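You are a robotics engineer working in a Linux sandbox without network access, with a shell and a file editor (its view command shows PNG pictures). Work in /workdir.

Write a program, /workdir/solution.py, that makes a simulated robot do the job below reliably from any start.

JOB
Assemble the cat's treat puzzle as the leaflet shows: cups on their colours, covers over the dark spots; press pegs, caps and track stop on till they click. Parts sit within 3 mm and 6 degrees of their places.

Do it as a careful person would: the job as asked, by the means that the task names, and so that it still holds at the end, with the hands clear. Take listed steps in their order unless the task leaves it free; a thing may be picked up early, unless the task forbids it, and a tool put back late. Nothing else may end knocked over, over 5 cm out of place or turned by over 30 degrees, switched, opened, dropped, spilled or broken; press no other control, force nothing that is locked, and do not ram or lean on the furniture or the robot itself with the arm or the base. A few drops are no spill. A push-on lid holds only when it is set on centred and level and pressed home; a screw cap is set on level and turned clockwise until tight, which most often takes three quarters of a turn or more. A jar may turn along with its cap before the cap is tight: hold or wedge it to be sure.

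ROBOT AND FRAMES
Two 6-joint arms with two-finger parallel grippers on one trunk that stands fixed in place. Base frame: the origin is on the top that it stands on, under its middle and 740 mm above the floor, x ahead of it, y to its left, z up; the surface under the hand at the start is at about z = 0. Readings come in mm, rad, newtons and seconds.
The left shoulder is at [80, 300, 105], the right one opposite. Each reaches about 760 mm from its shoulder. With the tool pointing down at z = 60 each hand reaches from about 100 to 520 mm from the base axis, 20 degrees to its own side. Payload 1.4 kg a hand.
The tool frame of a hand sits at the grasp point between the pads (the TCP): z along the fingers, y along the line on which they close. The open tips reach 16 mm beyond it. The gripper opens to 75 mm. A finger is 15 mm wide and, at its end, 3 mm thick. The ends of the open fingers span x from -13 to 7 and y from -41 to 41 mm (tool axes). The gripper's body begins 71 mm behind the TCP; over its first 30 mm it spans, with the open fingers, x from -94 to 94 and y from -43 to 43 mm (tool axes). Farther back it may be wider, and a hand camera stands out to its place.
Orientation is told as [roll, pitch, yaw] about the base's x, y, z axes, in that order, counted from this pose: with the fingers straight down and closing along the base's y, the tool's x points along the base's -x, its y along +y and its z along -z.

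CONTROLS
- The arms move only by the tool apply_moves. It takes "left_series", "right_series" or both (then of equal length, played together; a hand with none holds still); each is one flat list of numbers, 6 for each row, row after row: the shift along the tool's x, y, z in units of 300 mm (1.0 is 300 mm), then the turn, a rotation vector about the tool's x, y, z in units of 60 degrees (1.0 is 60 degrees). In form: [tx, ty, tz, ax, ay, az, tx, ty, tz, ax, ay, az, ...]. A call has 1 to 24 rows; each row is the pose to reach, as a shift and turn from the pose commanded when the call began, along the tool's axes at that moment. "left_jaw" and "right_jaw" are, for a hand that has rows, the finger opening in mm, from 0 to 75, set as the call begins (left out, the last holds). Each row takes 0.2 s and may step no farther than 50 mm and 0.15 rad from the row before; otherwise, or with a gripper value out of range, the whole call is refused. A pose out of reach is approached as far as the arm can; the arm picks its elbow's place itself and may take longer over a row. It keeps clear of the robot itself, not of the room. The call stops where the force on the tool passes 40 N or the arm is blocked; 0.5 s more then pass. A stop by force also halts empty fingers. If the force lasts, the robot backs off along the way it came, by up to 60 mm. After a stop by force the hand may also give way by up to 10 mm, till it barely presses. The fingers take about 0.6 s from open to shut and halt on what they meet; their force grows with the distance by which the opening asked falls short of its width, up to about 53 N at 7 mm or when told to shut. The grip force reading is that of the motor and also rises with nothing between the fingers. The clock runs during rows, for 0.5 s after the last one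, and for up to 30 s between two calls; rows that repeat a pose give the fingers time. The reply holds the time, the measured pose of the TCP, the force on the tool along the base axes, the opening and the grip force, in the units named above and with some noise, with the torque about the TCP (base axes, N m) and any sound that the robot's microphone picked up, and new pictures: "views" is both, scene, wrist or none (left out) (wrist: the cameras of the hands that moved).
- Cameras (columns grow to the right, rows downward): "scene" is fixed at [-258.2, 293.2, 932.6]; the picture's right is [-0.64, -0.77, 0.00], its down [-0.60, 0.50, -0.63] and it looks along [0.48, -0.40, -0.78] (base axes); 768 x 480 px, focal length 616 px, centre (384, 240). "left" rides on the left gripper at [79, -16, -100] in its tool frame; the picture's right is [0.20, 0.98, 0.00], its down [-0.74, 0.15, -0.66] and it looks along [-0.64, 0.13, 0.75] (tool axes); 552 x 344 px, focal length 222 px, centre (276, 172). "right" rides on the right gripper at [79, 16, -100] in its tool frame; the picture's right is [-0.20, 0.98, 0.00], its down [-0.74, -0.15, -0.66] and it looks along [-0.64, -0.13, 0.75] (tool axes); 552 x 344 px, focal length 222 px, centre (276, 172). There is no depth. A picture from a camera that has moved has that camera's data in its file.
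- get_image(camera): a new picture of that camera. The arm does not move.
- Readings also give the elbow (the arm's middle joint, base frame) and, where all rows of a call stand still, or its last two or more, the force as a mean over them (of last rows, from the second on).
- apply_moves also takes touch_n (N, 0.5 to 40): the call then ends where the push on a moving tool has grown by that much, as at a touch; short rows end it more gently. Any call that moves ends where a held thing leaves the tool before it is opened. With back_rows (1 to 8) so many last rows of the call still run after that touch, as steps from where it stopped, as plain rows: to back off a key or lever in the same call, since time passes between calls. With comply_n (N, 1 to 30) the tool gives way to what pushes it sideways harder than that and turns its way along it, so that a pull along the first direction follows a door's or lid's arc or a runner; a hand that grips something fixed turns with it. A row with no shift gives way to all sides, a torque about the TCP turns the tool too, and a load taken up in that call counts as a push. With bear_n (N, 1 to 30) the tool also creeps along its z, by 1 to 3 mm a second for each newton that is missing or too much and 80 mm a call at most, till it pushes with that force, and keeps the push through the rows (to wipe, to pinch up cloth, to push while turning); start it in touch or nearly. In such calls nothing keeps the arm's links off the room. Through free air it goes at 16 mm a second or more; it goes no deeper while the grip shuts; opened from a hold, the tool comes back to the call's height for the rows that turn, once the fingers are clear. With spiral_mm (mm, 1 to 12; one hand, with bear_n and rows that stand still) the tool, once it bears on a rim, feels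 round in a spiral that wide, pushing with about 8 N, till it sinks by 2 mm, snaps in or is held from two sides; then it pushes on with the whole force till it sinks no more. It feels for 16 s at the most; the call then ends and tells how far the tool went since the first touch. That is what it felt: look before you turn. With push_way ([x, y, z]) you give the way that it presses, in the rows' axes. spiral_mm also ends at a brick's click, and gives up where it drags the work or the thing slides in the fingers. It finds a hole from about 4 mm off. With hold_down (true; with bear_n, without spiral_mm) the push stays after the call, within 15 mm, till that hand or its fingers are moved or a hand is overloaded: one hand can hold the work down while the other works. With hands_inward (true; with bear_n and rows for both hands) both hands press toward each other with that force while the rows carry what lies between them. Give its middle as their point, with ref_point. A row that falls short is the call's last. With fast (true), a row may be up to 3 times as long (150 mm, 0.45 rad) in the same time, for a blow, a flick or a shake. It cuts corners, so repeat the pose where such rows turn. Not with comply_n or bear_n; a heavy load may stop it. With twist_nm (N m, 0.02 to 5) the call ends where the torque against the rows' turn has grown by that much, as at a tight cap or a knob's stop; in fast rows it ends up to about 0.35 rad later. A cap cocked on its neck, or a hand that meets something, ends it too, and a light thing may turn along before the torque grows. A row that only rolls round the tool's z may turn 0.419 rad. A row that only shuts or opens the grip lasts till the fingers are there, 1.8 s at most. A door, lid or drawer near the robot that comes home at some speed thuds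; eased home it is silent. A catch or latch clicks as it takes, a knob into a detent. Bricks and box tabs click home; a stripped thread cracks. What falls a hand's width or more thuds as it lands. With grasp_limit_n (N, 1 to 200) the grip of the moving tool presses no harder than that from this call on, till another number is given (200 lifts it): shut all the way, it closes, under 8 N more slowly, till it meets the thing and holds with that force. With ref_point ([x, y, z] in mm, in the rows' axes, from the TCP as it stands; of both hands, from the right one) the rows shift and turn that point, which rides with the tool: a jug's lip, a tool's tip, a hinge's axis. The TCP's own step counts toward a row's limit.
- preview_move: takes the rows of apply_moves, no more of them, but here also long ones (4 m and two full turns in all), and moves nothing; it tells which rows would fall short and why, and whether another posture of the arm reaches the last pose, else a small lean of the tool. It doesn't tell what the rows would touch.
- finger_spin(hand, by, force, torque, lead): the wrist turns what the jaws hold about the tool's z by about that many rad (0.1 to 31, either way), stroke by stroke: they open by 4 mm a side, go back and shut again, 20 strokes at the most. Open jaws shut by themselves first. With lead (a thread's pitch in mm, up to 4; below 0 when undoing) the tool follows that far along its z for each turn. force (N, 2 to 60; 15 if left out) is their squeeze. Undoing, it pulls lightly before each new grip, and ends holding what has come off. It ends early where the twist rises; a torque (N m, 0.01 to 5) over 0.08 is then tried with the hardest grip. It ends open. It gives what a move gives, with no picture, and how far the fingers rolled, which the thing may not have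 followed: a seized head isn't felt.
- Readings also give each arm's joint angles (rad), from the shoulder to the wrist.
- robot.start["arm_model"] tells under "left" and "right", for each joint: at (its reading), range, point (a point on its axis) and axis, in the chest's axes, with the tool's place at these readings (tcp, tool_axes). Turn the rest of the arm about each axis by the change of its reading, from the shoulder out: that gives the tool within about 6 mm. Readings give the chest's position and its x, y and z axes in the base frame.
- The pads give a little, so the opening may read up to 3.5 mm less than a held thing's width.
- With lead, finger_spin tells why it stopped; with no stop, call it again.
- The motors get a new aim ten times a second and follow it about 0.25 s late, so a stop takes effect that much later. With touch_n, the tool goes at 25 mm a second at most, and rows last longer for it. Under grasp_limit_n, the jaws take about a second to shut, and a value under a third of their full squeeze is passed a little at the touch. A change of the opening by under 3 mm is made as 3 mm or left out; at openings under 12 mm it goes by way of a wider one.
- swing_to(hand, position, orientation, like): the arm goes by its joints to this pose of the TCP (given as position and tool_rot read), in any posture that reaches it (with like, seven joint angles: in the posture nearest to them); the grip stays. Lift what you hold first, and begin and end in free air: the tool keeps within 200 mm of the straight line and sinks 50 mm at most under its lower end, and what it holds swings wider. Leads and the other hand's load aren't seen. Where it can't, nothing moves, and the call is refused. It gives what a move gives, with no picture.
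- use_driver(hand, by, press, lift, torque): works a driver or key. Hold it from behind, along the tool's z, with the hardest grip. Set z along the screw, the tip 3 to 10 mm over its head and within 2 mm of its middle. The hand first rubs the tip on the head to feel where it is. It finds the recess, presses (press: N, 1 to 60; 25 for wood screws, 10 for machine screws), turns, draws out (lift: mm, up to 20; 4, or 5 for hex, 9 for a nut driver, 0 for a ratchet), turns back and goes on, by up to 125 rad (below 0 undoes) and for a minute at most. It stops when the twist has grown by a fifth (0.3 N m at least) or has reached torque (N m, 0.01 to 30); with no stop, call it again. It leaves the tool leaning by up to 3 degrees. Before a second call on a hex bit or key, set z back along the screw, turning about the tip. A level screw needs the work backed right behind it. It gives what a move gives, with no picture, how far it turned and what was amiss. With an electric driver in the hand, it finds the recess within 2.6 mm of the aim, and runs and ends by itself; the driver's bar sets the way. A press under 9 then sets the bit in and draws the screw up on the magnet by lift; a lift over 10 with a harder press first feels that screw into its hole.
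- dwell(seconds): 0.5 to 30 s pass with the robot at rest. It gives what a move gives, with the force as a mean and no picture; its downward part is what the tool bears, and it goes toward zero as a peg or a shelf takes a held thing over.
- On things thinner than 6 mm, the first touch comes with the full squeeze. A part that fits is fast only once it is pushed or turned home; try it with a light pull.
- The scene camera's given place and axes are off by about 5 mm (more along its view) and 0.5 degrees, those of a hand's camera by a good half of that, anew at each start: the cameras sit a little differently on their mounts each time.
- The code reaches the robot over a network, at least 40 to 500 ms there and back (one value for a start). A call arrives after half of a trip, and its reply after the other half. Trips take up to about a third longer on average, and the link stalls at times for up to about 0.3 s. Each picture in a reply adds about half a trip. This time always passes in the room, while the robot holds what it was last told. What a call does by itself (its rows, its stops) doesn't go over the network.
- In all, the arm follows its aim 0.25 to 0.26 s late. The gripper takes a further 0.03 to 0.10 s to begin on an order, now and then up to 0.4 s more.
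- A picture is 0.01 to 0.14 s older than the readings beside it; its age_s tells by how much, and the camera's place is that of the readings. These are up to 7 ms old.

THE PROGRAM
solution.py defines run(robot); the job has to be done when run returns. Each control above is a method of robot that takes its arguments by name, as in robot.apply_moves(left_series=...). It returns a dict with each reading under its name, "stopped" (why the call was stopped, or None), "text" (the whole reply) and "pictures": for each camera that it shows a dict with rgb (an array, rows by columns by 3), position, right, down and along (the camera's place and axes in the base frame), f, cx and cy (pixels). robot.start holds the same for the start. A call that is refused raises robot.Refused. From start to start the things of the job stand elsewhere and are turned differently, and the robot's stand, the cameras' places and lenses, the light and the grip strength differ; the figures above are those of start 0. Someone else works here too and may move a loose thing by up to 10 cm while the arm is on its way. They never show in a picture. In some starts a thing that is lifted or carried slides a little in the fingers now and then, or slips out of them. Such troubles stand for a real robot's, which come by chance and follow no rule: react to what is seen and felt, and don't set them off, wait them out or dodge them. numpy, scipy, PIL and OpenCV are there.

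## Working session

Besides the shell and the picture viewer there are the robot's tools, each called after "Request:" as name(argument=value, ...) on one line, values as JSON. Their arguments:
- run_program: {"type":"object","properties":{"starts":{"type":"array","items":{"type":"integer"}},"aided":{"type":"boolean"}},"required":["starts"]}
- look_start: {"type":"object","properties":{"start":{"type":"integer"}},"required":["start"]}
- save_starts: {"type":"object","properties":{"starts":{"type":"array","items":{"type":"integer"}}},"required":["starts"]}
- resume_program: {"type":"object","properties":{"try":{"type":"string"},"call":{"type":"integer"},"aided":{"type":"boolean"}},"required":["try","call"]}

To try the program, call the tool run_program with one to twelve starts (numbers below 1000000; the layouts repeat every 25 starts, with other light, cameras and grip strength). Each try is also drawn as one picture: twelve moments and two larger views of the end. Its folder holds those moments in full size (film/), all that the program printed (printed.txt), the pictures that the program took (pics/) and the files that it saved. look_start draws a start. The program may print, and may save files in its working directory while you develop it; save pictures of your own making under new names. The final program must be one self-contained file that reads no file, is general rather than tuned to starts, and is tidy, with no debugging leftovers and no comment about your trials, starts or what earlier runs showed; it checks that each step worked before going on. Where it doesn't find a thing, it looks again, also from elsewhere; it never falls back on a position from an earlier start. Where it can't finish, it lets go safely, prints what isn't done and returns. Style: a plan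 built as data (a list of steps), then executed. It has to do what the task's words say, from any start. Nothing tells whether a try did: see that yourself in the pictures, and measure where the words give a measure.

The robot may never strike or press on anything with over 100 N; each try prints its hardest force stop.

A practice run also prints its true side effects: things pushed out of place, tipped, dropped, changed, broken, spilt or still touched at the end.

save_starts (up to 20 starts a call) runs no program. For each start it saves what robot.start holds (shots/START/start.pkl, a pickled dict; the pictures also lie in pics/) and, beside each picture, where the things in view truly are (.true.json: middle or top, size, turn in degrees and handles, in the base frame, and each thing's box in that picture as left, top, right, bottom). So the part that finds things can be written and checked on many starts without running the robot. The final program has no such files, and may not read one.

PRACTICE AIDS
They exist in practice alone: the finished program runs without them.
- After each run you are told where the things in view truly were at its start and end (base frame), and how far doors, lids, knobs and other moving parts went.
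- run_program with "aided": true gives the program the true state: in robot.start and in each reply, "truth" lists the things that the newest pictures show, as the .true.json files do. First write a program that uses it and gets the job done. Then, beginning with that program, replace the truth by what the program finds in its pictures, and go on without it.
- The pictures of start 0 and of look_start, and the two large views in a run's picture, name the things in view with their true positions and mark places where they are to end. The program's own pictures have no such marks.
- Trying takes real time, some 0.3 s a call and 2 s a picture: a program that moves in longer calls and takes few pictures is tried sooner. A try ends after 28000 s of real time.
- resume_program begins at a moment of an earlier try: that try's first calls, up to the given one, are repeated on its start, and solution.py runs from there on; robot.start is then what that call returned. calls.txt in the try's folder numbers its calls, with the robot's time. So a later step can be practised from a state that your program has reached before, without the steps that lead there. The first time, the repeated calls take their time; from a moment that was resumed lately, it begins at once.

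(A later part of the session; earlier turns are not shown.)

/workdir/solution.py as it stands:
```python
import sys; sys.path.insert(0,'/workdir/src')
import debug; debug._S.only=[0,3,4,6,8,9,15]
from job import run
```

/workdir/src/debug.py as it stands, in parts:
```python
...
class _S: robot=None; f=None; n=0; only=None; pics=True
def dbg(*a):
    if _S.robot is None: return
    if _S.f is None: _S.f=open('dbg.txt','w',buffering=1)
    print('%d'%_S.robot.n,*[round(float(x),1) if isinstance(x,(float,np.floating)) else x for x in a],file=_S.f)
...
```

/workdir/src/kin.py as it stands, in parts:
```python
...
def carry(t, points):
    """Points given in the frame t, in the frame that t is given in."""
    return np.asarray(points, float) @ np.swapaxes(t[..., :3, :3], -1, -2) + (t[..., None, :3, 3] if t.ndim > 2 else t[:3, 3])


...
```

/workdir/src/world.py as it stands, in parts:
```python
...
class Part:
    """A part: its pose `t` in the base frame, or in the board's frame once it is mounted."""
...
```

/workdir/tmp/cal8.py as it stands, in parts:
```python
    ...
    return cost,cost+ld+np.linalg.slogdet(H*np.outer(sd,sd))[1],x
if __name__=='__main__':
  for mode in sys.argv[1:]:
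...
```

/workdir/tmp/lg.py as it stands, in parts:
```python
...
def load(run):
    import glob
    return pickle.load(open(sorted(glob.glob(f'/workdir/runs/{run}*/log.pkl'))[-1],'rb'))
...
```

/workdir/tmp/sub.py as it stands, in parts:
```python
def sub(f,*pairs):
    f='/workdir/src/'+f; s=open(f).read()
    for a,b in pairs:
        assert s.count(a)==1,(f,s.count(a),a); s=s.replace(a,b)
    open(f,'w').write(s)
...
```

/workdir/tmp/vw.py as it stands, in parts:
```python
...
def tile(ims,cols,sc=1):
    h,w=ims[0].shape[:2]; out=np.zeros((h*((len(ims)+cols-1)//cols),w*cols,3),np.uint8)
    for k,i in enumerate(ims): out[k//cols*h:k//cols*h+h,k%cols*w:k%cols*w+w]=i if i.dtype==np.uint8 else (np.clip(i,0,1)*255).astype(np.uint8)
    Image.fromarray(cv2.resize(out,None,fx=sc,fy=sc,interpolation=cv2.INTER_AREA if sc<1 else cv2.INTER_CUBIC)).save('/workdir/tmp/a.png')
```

```bash
cd /workdir
cd runs/019_start7; grep -v " cal " dbg.txt | cut -c1-170 | head -100
```

```text
38 leaflet [563.  -46.9] 0.6
38 stock red(199,476)1.0 yel(381,412)1.4 gre(311,259)3.8 blu(286,345)2.5 tea(290,-320)6.8 tea(505,-442)2.2 tea(434,-400)1.7 pur(410,311)4.0 pur(497,196)3.5 ora(414,-188)7
38 ===== slider
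38 take right cost 0.1 lean 0 [ 290.1 -320.4   20.5] 0
39 part ['68/83'] [ 0.5  0.4 -0.1] axis 66 ('true', array([-0.3,  1. , -0.1]), -114.0, 0)
41 grasp [0.1 0.6 1.5] opening 16.9
42 held 68/70 [ 0.5 -0.1  0.3] [-0.  -0.2 -0.4] | 68/69 [-0.5 -0.2  1.6] [-0.1 -1.3 -0.5] 
43 held 64/70 [-0.1 -0.   0.2] [ 0.  -0.1  0.1] | 35/64 [-3.6 -0.1 -2.3] [-0.1  5.2  0.7] 
43 board 373/458  [237.3 -54.1  92.4]
45 slider down -0.1
46 held 60/70 [-0.1 -0.   0.1] [ 0.  -0.1  0.1] | 35/63 [-3.6 -0.1 -2.4] [-0.1  4.6  0.6] 
46 board 343/446  [236.9 -54.2  92.4]
47 at mouth 0 [ 4.4 -0.5 -0.6]
48 entered [-3.5 -1.6 -0.4] 
49 held 56/70 [-0.  -0.   0.1] [ 0.  -0.1  0. ] | 34/63 [-3.5 -0.1 -2.4] [-0.1  4.9  0.8] 
49 board 366/471  [236.8 -54.3  92.6]
49 at mouth 0 [ 1.2 -0.2 -0.7]
50 entered [-7.1 -1.3 -0.7] 
51 slid 118.7 [119.5  -0.7  -0.6]
52 slid 99.5 [99.7 -0.9 -0.9]
53 slid 79.7 [81.4 -0.4 -0.7]
54 slid 61.4 [62.3  0.1 -0.9]
55 slid 42.3 [42.3 -0.9 -0.9]
56 slid 22.3 [22.4  0.6 -0.7]
57 slid 2.4 [ 1.1 -0.6 -0.9]
57 held 7/70 [-0. -0.  0.] [ 0. -0. -0.] | 3/66 [-1.8 -0.  -1.1] [-0.   1.9  0. ] 
57 board 576/713  [237.  -54.4  92.6]
58 slid 0.0 [-0.5  0.5 -0.7]
58 held 7/70 [-0. -0.  0.] [-0. -0.  0.] | 16/62 [-3.8 -0.  -2.4] [-0.1  4.3  0.7] 
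58 board 556/694  [236.6 -54.4  92.6]
60 board 569/721  [236.5 -54.3  92.5]
60 DONE 39/76 [ 2.9 -6.3  0.1] ('true', array([-1.8,  0.7,  0. ]), 0, -180.0) clock 206 cpu 40
60 ===== track stop
60 take right cost 33.5 lean 15 [ 185.5 -295.4   10.1] 1
61 part ['60/60'] [-0.1  1.6 -0.1] axis 141 ('true', array([-2.6,  1.1,  0. ]), -39.0, 90)
64 table at 0.3
66 grasp [-0.1  0.4 -0.4] opening 19.3
67 held 28/28 [-1.4  0.   0. ] [ 0.  -0.2 -0.3] | 29/29 [-2.6  0.   1.4] [ 0.  -1.1 -1. ] 
68 held 27/28 [-0.1  0.   0.2] [ 0.  -0.2 -0.1] | 28/29 [-1.2  0.   1.5] [ 0.  -1.6 -0.4] 
70 down at -0.4
72 take right cost 19.0 lean -45 [ 225.6 -430.6   10. ] 1
73 part ['48/55'] [ 3.3 -0.5  0. ] axis -150 ('true', array([0.9, 0.9, 0.1]), -59.0, 90)
75 table at 0.8
79 grasp [-0.8 -0.8 -0.1] opening 19.1
80 held 17/22 [-0.3 -0.  -0. ] [-0.   0.3 -0.4] | 18/23 [-0.1 -0.   0.3] [-0.   0.9 -0.6] 
81 held 24/24 [ 0.2 -0.   0.1] [0.  0.2 0.1] | 24/24 [ 0.3 -0.   0.2] [0.  0.4 0. ] 
83 down at -0.8
85 take right cost 0.5 lean 0 [ 221.3 -435.1   21. ] 0
87 part ['46/49'] [-1.1 -0.7 -0.1] axis 88 ('true', array([-1.8,  0.2, -0.1]), 77.0, 180)
89 table at -0.4
92 grasp [-0.2  0.3 -0.4] opening 19.3
93 held 29/29 [-1.1 -0.2 -0.1] [-0.  -0.5  0.1] | 29/29 [-1.4 -0.2 -0.8] [ 0.  -2.6 -0.2] 
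94 held 11/29 [-0. -0.  0.] [-0.  -0.2  0. ] | 12/30 [-0.6  0.   0.1] [ 0.  -1.4  0. ] 
94 board 573/710  [236.8 -54.1  92.6]
95 held 9/29 [-0.  0.  0.] [ 0.  -0.1  0. ] | 8/30 [0.1 0.  0.1] [ 0.  -0.1 -0. ] 
95 board 524/675  [237.2 -54.   92.5]
100 aimed [0. 0.] [-0.1 -0.4 14.4]
101 dipped [-1.6  1.2  3.8] 
102 press 12 [-2.4  0.6  2.7] [-1.2, -1.2, 9.7] 0 
103 press 18 [-2.5  0.1  2.1] [0.5, 0.1, 15.1] 0 
104 press 24 [-2.7  0.2  1.3] [-0.9, 0.6, 20.5] 0 
105 press 29 [-4.1  1.6 -0.4] [0.8, 0.0, 23.7] 0 
106 press 34 [-4.7  2.3 -3.3] [0.9, 1.8, 28.8] 0 
107 press 39 [-5.4  2.3 -4.5] [1.8, 1.3, 32.9] 0 
108 press 44 [-5.4  3.2 -5.2] [0.4, 0.9, 35.9] 0 
109 TROUBLE the part did not click
110 ===== track stop
111 held 10/29 [-0. -0.  0.] [ 0.  -0.1  0. ] | 12/29 [-0.8  0.  -0. ] [ 0.  -1.5  0. ] 
111 board 563/703  [237.2 -54.   92.5]
112 held 9/29 [-0.  0.  0.] [ 0.  -0.1  0. ] | 9/30 [-0.1  0.   0.1] [ 0.1 -0.1 -0. ] 
112 board 537/669  [236.9 -54.   92.5]
116 aimed [0. 0.] [ 0.6 -0.2 11.9]
118 dipped [0.4 0.1 7.1] 
119 press 12 [-2.7 -0.1  1.8] [1.8, 0.2, 8.3] 0 
120 press 18 [-3.1 -0.2  1.4] [1.1, 1.4, 13.1] 0 
121 press 24 [-3.4 -0.2  0.4] [0.1, 0.4, 18.8] 0 
122 press 29 [-3.8 -0.2 -0.1] [0.4, -0.4, 22.4] 0 
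123 press 34 [-4.5  1.7 -2. ] [0.7, 0.4, 26.7] 0 
124 press 39 [-5.5  2.2 -5.5] [1.9, 1.8, 29.9] 0 
125 press 44 [-5.9  2.4 -5.9] [1.6, 2.4, 34.3] 0 
126 TROUBLE the part did not click
127 ===== track stop
128 held 10/29 [-0. -0. -0.] [0. 0. 0.] | 11/29 [-0.5  0.   0. ] [ 0.  -0.6  0. ] 
128 board 561/705  [236.9 -54.   92.6]
129 held 8/29 [ 0. -0. -0.] [-0.   0.1  0. ] | 9/31 [0.3 0.  0.1] [-0.   0.8 -0. ] 
129 board 530/674  [237.1 -53.8  92.6]
133 aimed [0. 0.] [ 1.  -1.  14.8]
135 dipped [-0.5  0.5  4.2] 
136 press 12 [-2.2 -0.4  2. ] [2.6, 1.4, 10.1] 0 
137 press 18 [-2.5 -0.2  0.9] [-0.7, 0.1, 13.9] 0 
138 press 24 [-2.8 -0.1  0.3] [0.3, -0.4, 18.1] 0 
139 press 29 [-3.7  0.2 -0.6] [-0.1, 0.8, 23.3] 0 
140 press 34 [-4.9  1.6 -2.9] [0.3, 0.1, 25.9] 0 
141 press 39 [-5.2  2.  -5.4] [0.9, 0.6, 30.5] 0 
142 press 44 [-5.6  2.  -5.9] [0.8, 1.4, 33.9] 0 
143 TROUBLE the part did not click
144 ===== track stop
145 held 9/29 [ 0. -0. -0.] [-0.   0.1 -0. ] | 9/30 [0.4 0.  0. ] [-0.  1. -0.] 
145 board 561/702  [237.5 -54.1  92.6]
146 held 8/29 [ 0. -0. -0.] [-0.   0.1 -0. ] | 8/29 [-0.  -0.  -0.1] [-0.   0.1 -0. ] 
```

```bash
cd /workdir/tmp; cat > v.py <<'E'
"v.py RUN cols halfsize zoom n1 n2 ... : raw crops round the part (k/*.pkl); prefix o = overlay"
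import sys,glob,pickle; sys.path.insert(0,'/workdir/src')
from vw import *
def kept(run,n):
    f=sorted(glob.glob(f'/workdir/runs/{run}/k/{int(n):04d}_*'))[0]; return f,pickle.load(open(f,'rb'))
def centre(d):
    p=Part(d['kind'],d['colour']); t=d.get('t',d['guess'] if 'doubt' in d else inv(d['camera'])@d['guess']); c=carry(t,p.points.mean(0)); return c[:2]/c[2]*d['f']+d['centre']
if __name__=='__main__':
    run,cols,h,z=sys.argv[1],int(sys.argv[2]),int(sys.argv[3]),float(sys.argv[4]); ims=[]; gam=float(os.environ.get('G',1))
    for a in sys.argv[5:]:
        if '_' in a: run=a; continue
        f,d=kept(run,a.lstrip('o')); px=centre(d); im=d['rgb']; s=1
        if a[0]=='o': im=cv2.imread(f.replace('/k/','/o/').replace('.pkl','.jpg'))[::-1,::-1,::-1]; s=2
        M=np.array([[s/z,0,(px[0]-h)*s],[0,s/z,(px[1]-h)*s]]); n=int(2*h*z)
        im=(cv2.warpAffine(im.copy(),M,(n,n),flags=cv2.WARP_INVERSE_MAP|cv2.INTER_CUBIC)[::-1,::-1]/255.).astype(np.float32)**gam; im=im.copy()
        cv2.putText(im,run[-2:]+' '+f.split('/')[-1][:-4],(2,12),0,.4,(1,1,0)); ims.append(im)
    tile(ims,cols)
E
grep -n "part \[" ../runs/019_start1/dbg.txt | head -8 | cut -c1-150; G=0.55 python v.py 019_start7 5 45 3 61 67 73 80 81 87 93 95 o95 o57
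```

```text
17:36 part ['86/97'] [ 0.1 -0.8 -0.1] axis 90 ('true', array([-0.4, -2.8, -0.2]), 89.0, 0)
48:61 part ['56/67'] [-1.1  3.4 -0.3] axis 123 ('true', array([ 0.4, -0.7, -0.3]), -58.0, 90)
55:76 part ['47/58'] [4.3 2.2 0.2] axis -135 ('true', array([ 3.5, -0.8,  0.3]), -45.0, 90)
62:91 part ['47/51'] [ 0.1  0.6 -0.1] axis -136 ('true', array([ 1.6, -3.3, -0.1]), -153.0, 180)
221:297 part ['81/90'] [-4.3  2.3 -0.1] axis 152 ('true', array([-1.8, -2.2, -0.1]), 151.0, 0)
235:312 part ['49/51'] [-0.5 -1.1  0. ] axis -2 ('true', array([-0.9, -1.6,  0.1]), -130.0, 0)
315:395 part ['43/49', '26/46'] [ 2.2 -0.1  0.1] axis -168 ('true', array([ 2.4, -2.6,  1. ]), -168.0, 94)
349:435 part ['49/50', '22/47'] [ 0.3 -0.8 -0.5] axis 87 ('true', array([195.8, 246.8,   0.3]), -18.0, 94)
```

View /workdir/tmp/a.png

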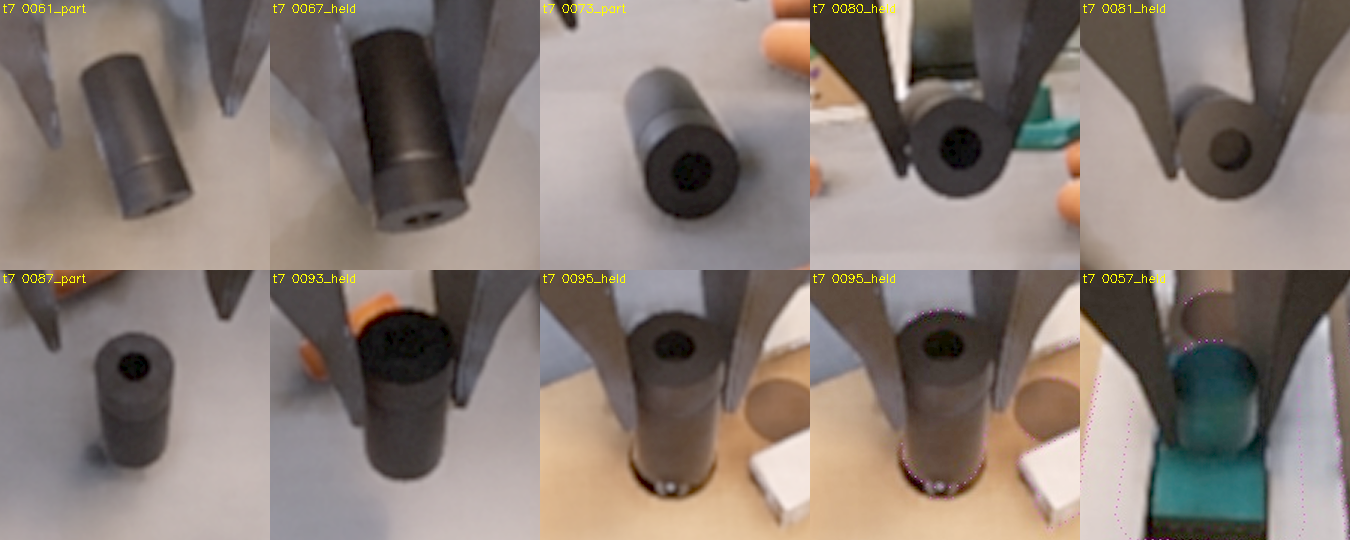

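```bash
cd /workdir/runs/019_start7; awk '/===== cover/{f=1} f' dbg.txt | grep -v " board " | cut -c1-150 | head -75; echo ...; awk '/===== red/{f=1} f' dbg.txt | grep -v " board " | cut -c1-150 | head -16
```

```text
183 ===== cover
183 take left cost 17.5 lean 15 [496.9 196.4  10.2] 0
185 part ['93/96'] [-0.7 -0.7  0.2] axis -60 ('true', array([1.3, 0.8, 0.2]), -60.0, 0)
188 grasp [0.2 1.1 0.4] opening 12.4
189 held 103/109 [ 1.5 -0.   0.3] [-0.  -0.   0.4] | 102/112 [1.6 0.  0.4] [-0.1  0.1  0.5] 
191 held 106/108 [ 0.1  0.1 -0. ] [-0.   0.   0.1] | 103/109 [ 0.4  0.2 -0.3] [ 0.1 -0.1  0.1] 
193 down at -0.3
195 take right cost 2.9 lean -15 [449.   15.7  10.2] 0
197 part ['104/108'] [-1.3  1.2 -0.4] axis 134 ('true', array([-0.4,  2.4, -0.4]), 135.0, 0)
199 grasp [1.2 0.2 1. ] opening 12.4
200 held 100/101 [ 0.4 -0.2 -0. ] [ 0.1 -0.1  0.1] | 101/103 [ 0.5 -0.2 -0.2] [ 0.3 -0.2  0.3] 
201 held 97/102 [ 0.  -0.   0.1] [0.  0.1 0. ] | 99/102 [ 0.1 -0.1  0.1] [-0.   0.5  0.4] 
203 held 93/102 [ 0.  -0.   0.1] [ 0. -0.  0.] | 94/101 [-0.  -0.1  0.4] [ 0.2 -1.7  0.1] 
205 aimed [0. 0.] [ 0.5 -0.6  9.4]
206 dipped [-0.3  0.4  1.7] 
207 lowered [ 0.2 -0.4  0. ] 
209 DONE 55/110 [-0.4 -4.8  0.1] ('true', array([-0.1,  0.7,  0. ]), 0, 0.0) clock 473 cpu 62
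209 ===== cap
209 take right cost 3.1 lean -15 [204.8 171.1  11.3] 0
210 part ['45/54'] [ 0.5  0.7 -0. ] axis -3 ('true', array([1.3, 2.7, 0. ]), -105.0, 0)
212 table at -0.3
215 grasp [ 0.5 -0.4  0.4] opening 20.8
216 held 19/32 [ 0.5 -0.   0.1] [-0.  -0.1  0. ] | 19/35 [0.7 0.  1.5] [ 0.  -0.2 -0. ] 
217 held 13/32 [0. 0. 0.] [ 0. -0. -0.] | 21/34 [0.2 0.  1.6] [0.  1.4 0. ] 
218 held 23/32 [0.2 0.  0.1] [-0.  0.  0.] | 23/33 [0.3 0.  0.4] [ 0.   0.5 -0. ] 
219 aimed [0. 0.] [ 0.1 -0.8 10.2]
220 dipped [0.1 0.5 0.6] 
221 press 12 [-0.   0.5 -0.8] [1.3, 1.9, 8.3] 0 
222 press 18 [-0.1  0.8 -1.7] [-1.6, 0.2, 15.0] 0 
223    !!  right joints allow a turn about the tool's z of: [3.491, -0.698] / heard: snap
223 press 24 [-0.1  0.8 -2.5] [0.8, 0.6, 18.6] 1 
226 DONE 46/54 [ 0.1 -0.  -0. ] ('true', array([-0.2,  0.9,  0. ]), 0, -180.0) clock 504 cpu 66
226 ===== peg
226 take right cost 32.6 lean 0 [ 358.3 -296.5    9. ] 1
227 part ['54/54', '29/55'] [ 0.8 -3.4 -0.1] axis 27 ('true', array([-1.2, -0.3,  1. ]), 28.0, 94)
230 table at -1.0
233 grasp [-0.4 -0.3 -0.1] opening 15.6
234 held 33/38 [-0.3  0.  -0. ] [-0.   0.  -0.4] | 37/37 [-0.9 -0.  -0. ] [0.  4.6 0.4] 
236 held 31/38 [-0.  -0.1  0. ] [-0.   0.   0.1] | 36/37 [-0.5 -0.1 -0.3] [0.  5.2 0.7] 
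238 down at 0.0
240 take right cost 18.6 lean -45 [ 225.3 -410.8    8.9] 1
242 part ['47/47', '21/41'] [ 5.4 -4.7 -0. ] axis -153 ('true', array([0.7, 0.6, 0.9]), -67.0, 94)
245 table at 0.5
247 grasp [-1.   0.3 -0. ] opening 15.0
248 held 13/15 [-0.1 -0.  -0. ] [-0.  -0.1 -0.1] | 15/15 [ 1.1 -0.   1.3] [-0.   2.8 -0.3] 
250 held 15/15 [0.1 0.  0. ] [-0.   0.1 -0.1] | 15/15 [ 0.3 -0.   0.2] [-0.   0.4 -0.4] 
252 down at 4.8
253    !! stopped in row 1 (right hand): the force on the tool passed its limit at 40 N (the readings are from after the stop); the commanded pose is 
254 take right cost 0.1 lean 0 [ 301.2 -334.    19. ] 0
256 part ['36/40'] [ 0.5 -1.6 -0. ] axis -150 ('true', array([-0.3, -0.5, -0.5]), 165.0, 0)
258 table at -0.6
260 grasp [ 0.1 -0.2  0.2] opening 15.1
261 held 24/24 [-0.4 -0.1  0.1] [ 0.  -0.5 -0. ] | 24/24 [-1.  -0.1  0. ] [ 0.1 -3.2 -0. ] 
262 held 22/24 [-0.1  0.   0.1] [ 0.  -0.4 -0. ] | 23/24 [-0.8  0.   0.2] [ 0.1 -2.5  0. ] 
263 held 19/24 [0.  0.  0.1] [ 0.  -0.3 -0. ] | 12/26 [1.9 0.  0.7] [ 0.1  2.6 -0. ] 
268 aimed [0. 0.] [-0.1 -0.8 10.3]
269 dipped [-0.4 -0.3  6.9] 
271 held 19/24 [0. 0. 0.] [ 0.  -0.3 -0. ] | 12/26 [1.6 0.  0.6] [ 0.  2. -0.] 
271 aimed [0.5 0.2] [ 0.6 -0.1 10.8]
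272 dipped [-0.1  0.3  6.8] 
274 held 19/24 [0. 0. 0.] [ 0.  -0.3 -0. ] | 13/25 [1.6 0.  0.7] [0.1 2.3 0. ] 
280 aimed [ 1.  -0.2] [1.1 0.4 9.3]
281 dipped [0.2 0.8 6.8] 
283 held 19/24 [0. 0. 0.] [ 0.  -0.3 -0. ] | 13/25 [1.6 0.  0.6] [0.  2.2 0. ] 
285 aimed [ 1. -1.] [ 1.6 -1.4 10.1]
286 dipped [ 1.2 -1.2  7.4] 
287 held 19/24 [0. 0. 0.] [-0.  -0.3 -0. ] | 14/26 [2.  0.  0.8] [ 0.   2.7 -0.1] 
291 aimed [-1.2 -1. ] [-1.  -1.5  8.5]
292 dipped [-1.  -1.6  7.4] 
294 held 22/24 [-0.  0.  0.] [ 0.  -0.3 -0. ] | 22/24 [-0.9  0.1  0.3] [ 0.1 -2.9  0.1] 
296 aimed [-1.8  0.8] [-1.3  0.2  9.3]
297 dipped [ 1.6 -1.5  7.4] 
298 held 18/24 [-0.  0.  0.] [-0.  -0.1 -0. ] | 12/25 [1.7 0.  0.6] [0.  2.2 0. ] 
301 aimed [-1.8  0.8] [-1.3  0.5  8.3]
302 dipped [-1.8  0.7  6.7] 
...
612 ===== red cup
612 take left cost 12.9 lean -30 [199.3 475.6  21.8] 0
614 part ['85/102'] [ 7.4 -1.2 -0.6] axis -0 ('true', array([ 7.8,  3.4, -0.8]), 47.0, 0)
617 grasp [ 0.9 -0.9  0.2] opening 45.0
618 held 75/78 [-1.8  0.6 -0.5] [ 0.2  0.3 -1.1] | 76/78 [-0.5  0.4 -2.4] [ 0.2  2.  -1.9] 
620 held 69/78 [ 0.1  0.  -0.2] [-0.  -0.1  0.1] | 73/78 [ 0.9  0.  -1.1] [-0.2 -0.3  0.9] 
621 held 56/78 [ 0.   0.  -0.1] [-0.  -0.2  0.1] | 62/80 [ 0.7  0.  -0.7] [-0.1 -1.8  0.5] 
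627 aimed [0. 0.] [-4.6 -1.3 27.7]
628 dipped [-4.1 -1.2 13.6] 
629 lowered [-6.3 -1.9 14. ] 
630 lowered [-8.4 -1.4 11.9] 
630 TROUBLE the part did not go all the way in
631 ===== red cup
632 held 36/77 [-0.   0.1  0.1] [-0.   0.3  0. ] | 70/81 [ 2.9  0.3 -2. ] [-0.1  1.6 -0. ] SLID
633 held 69/81 [ 0.1  0.  -0.2] [-0.   0.3  0.1] | 69/81 [ 0.5  0.  -0.9] [-0.2  1.6  0.8] 
638 aimed [0. 0.] [-3.  -1.2 21.2]
```

```bash
cd /workdir; ls; wc -l src/*.py; cat solution.py
```

```text
exp
pics
runs
shots
solution.py
src
start0
tmp
   322 src/arm.py
    64 src/debug.py
    66 src/find.py
   144 src/fitting.py
   155 src/handle.py
   134 src/job.py
   116 src/kin.py
    61 src/models.py
   122 src/plan.py
   118 src/room.py
   231 src/see.py
   134 src/spot.py
   142 src/survey.py
   127 src/world.py
  1936 total
import sys; sys.path.insert(0,'/workdir/src')
import debug; debug._S.only=[0,3,4,6,8,9,15]
from job import run
```

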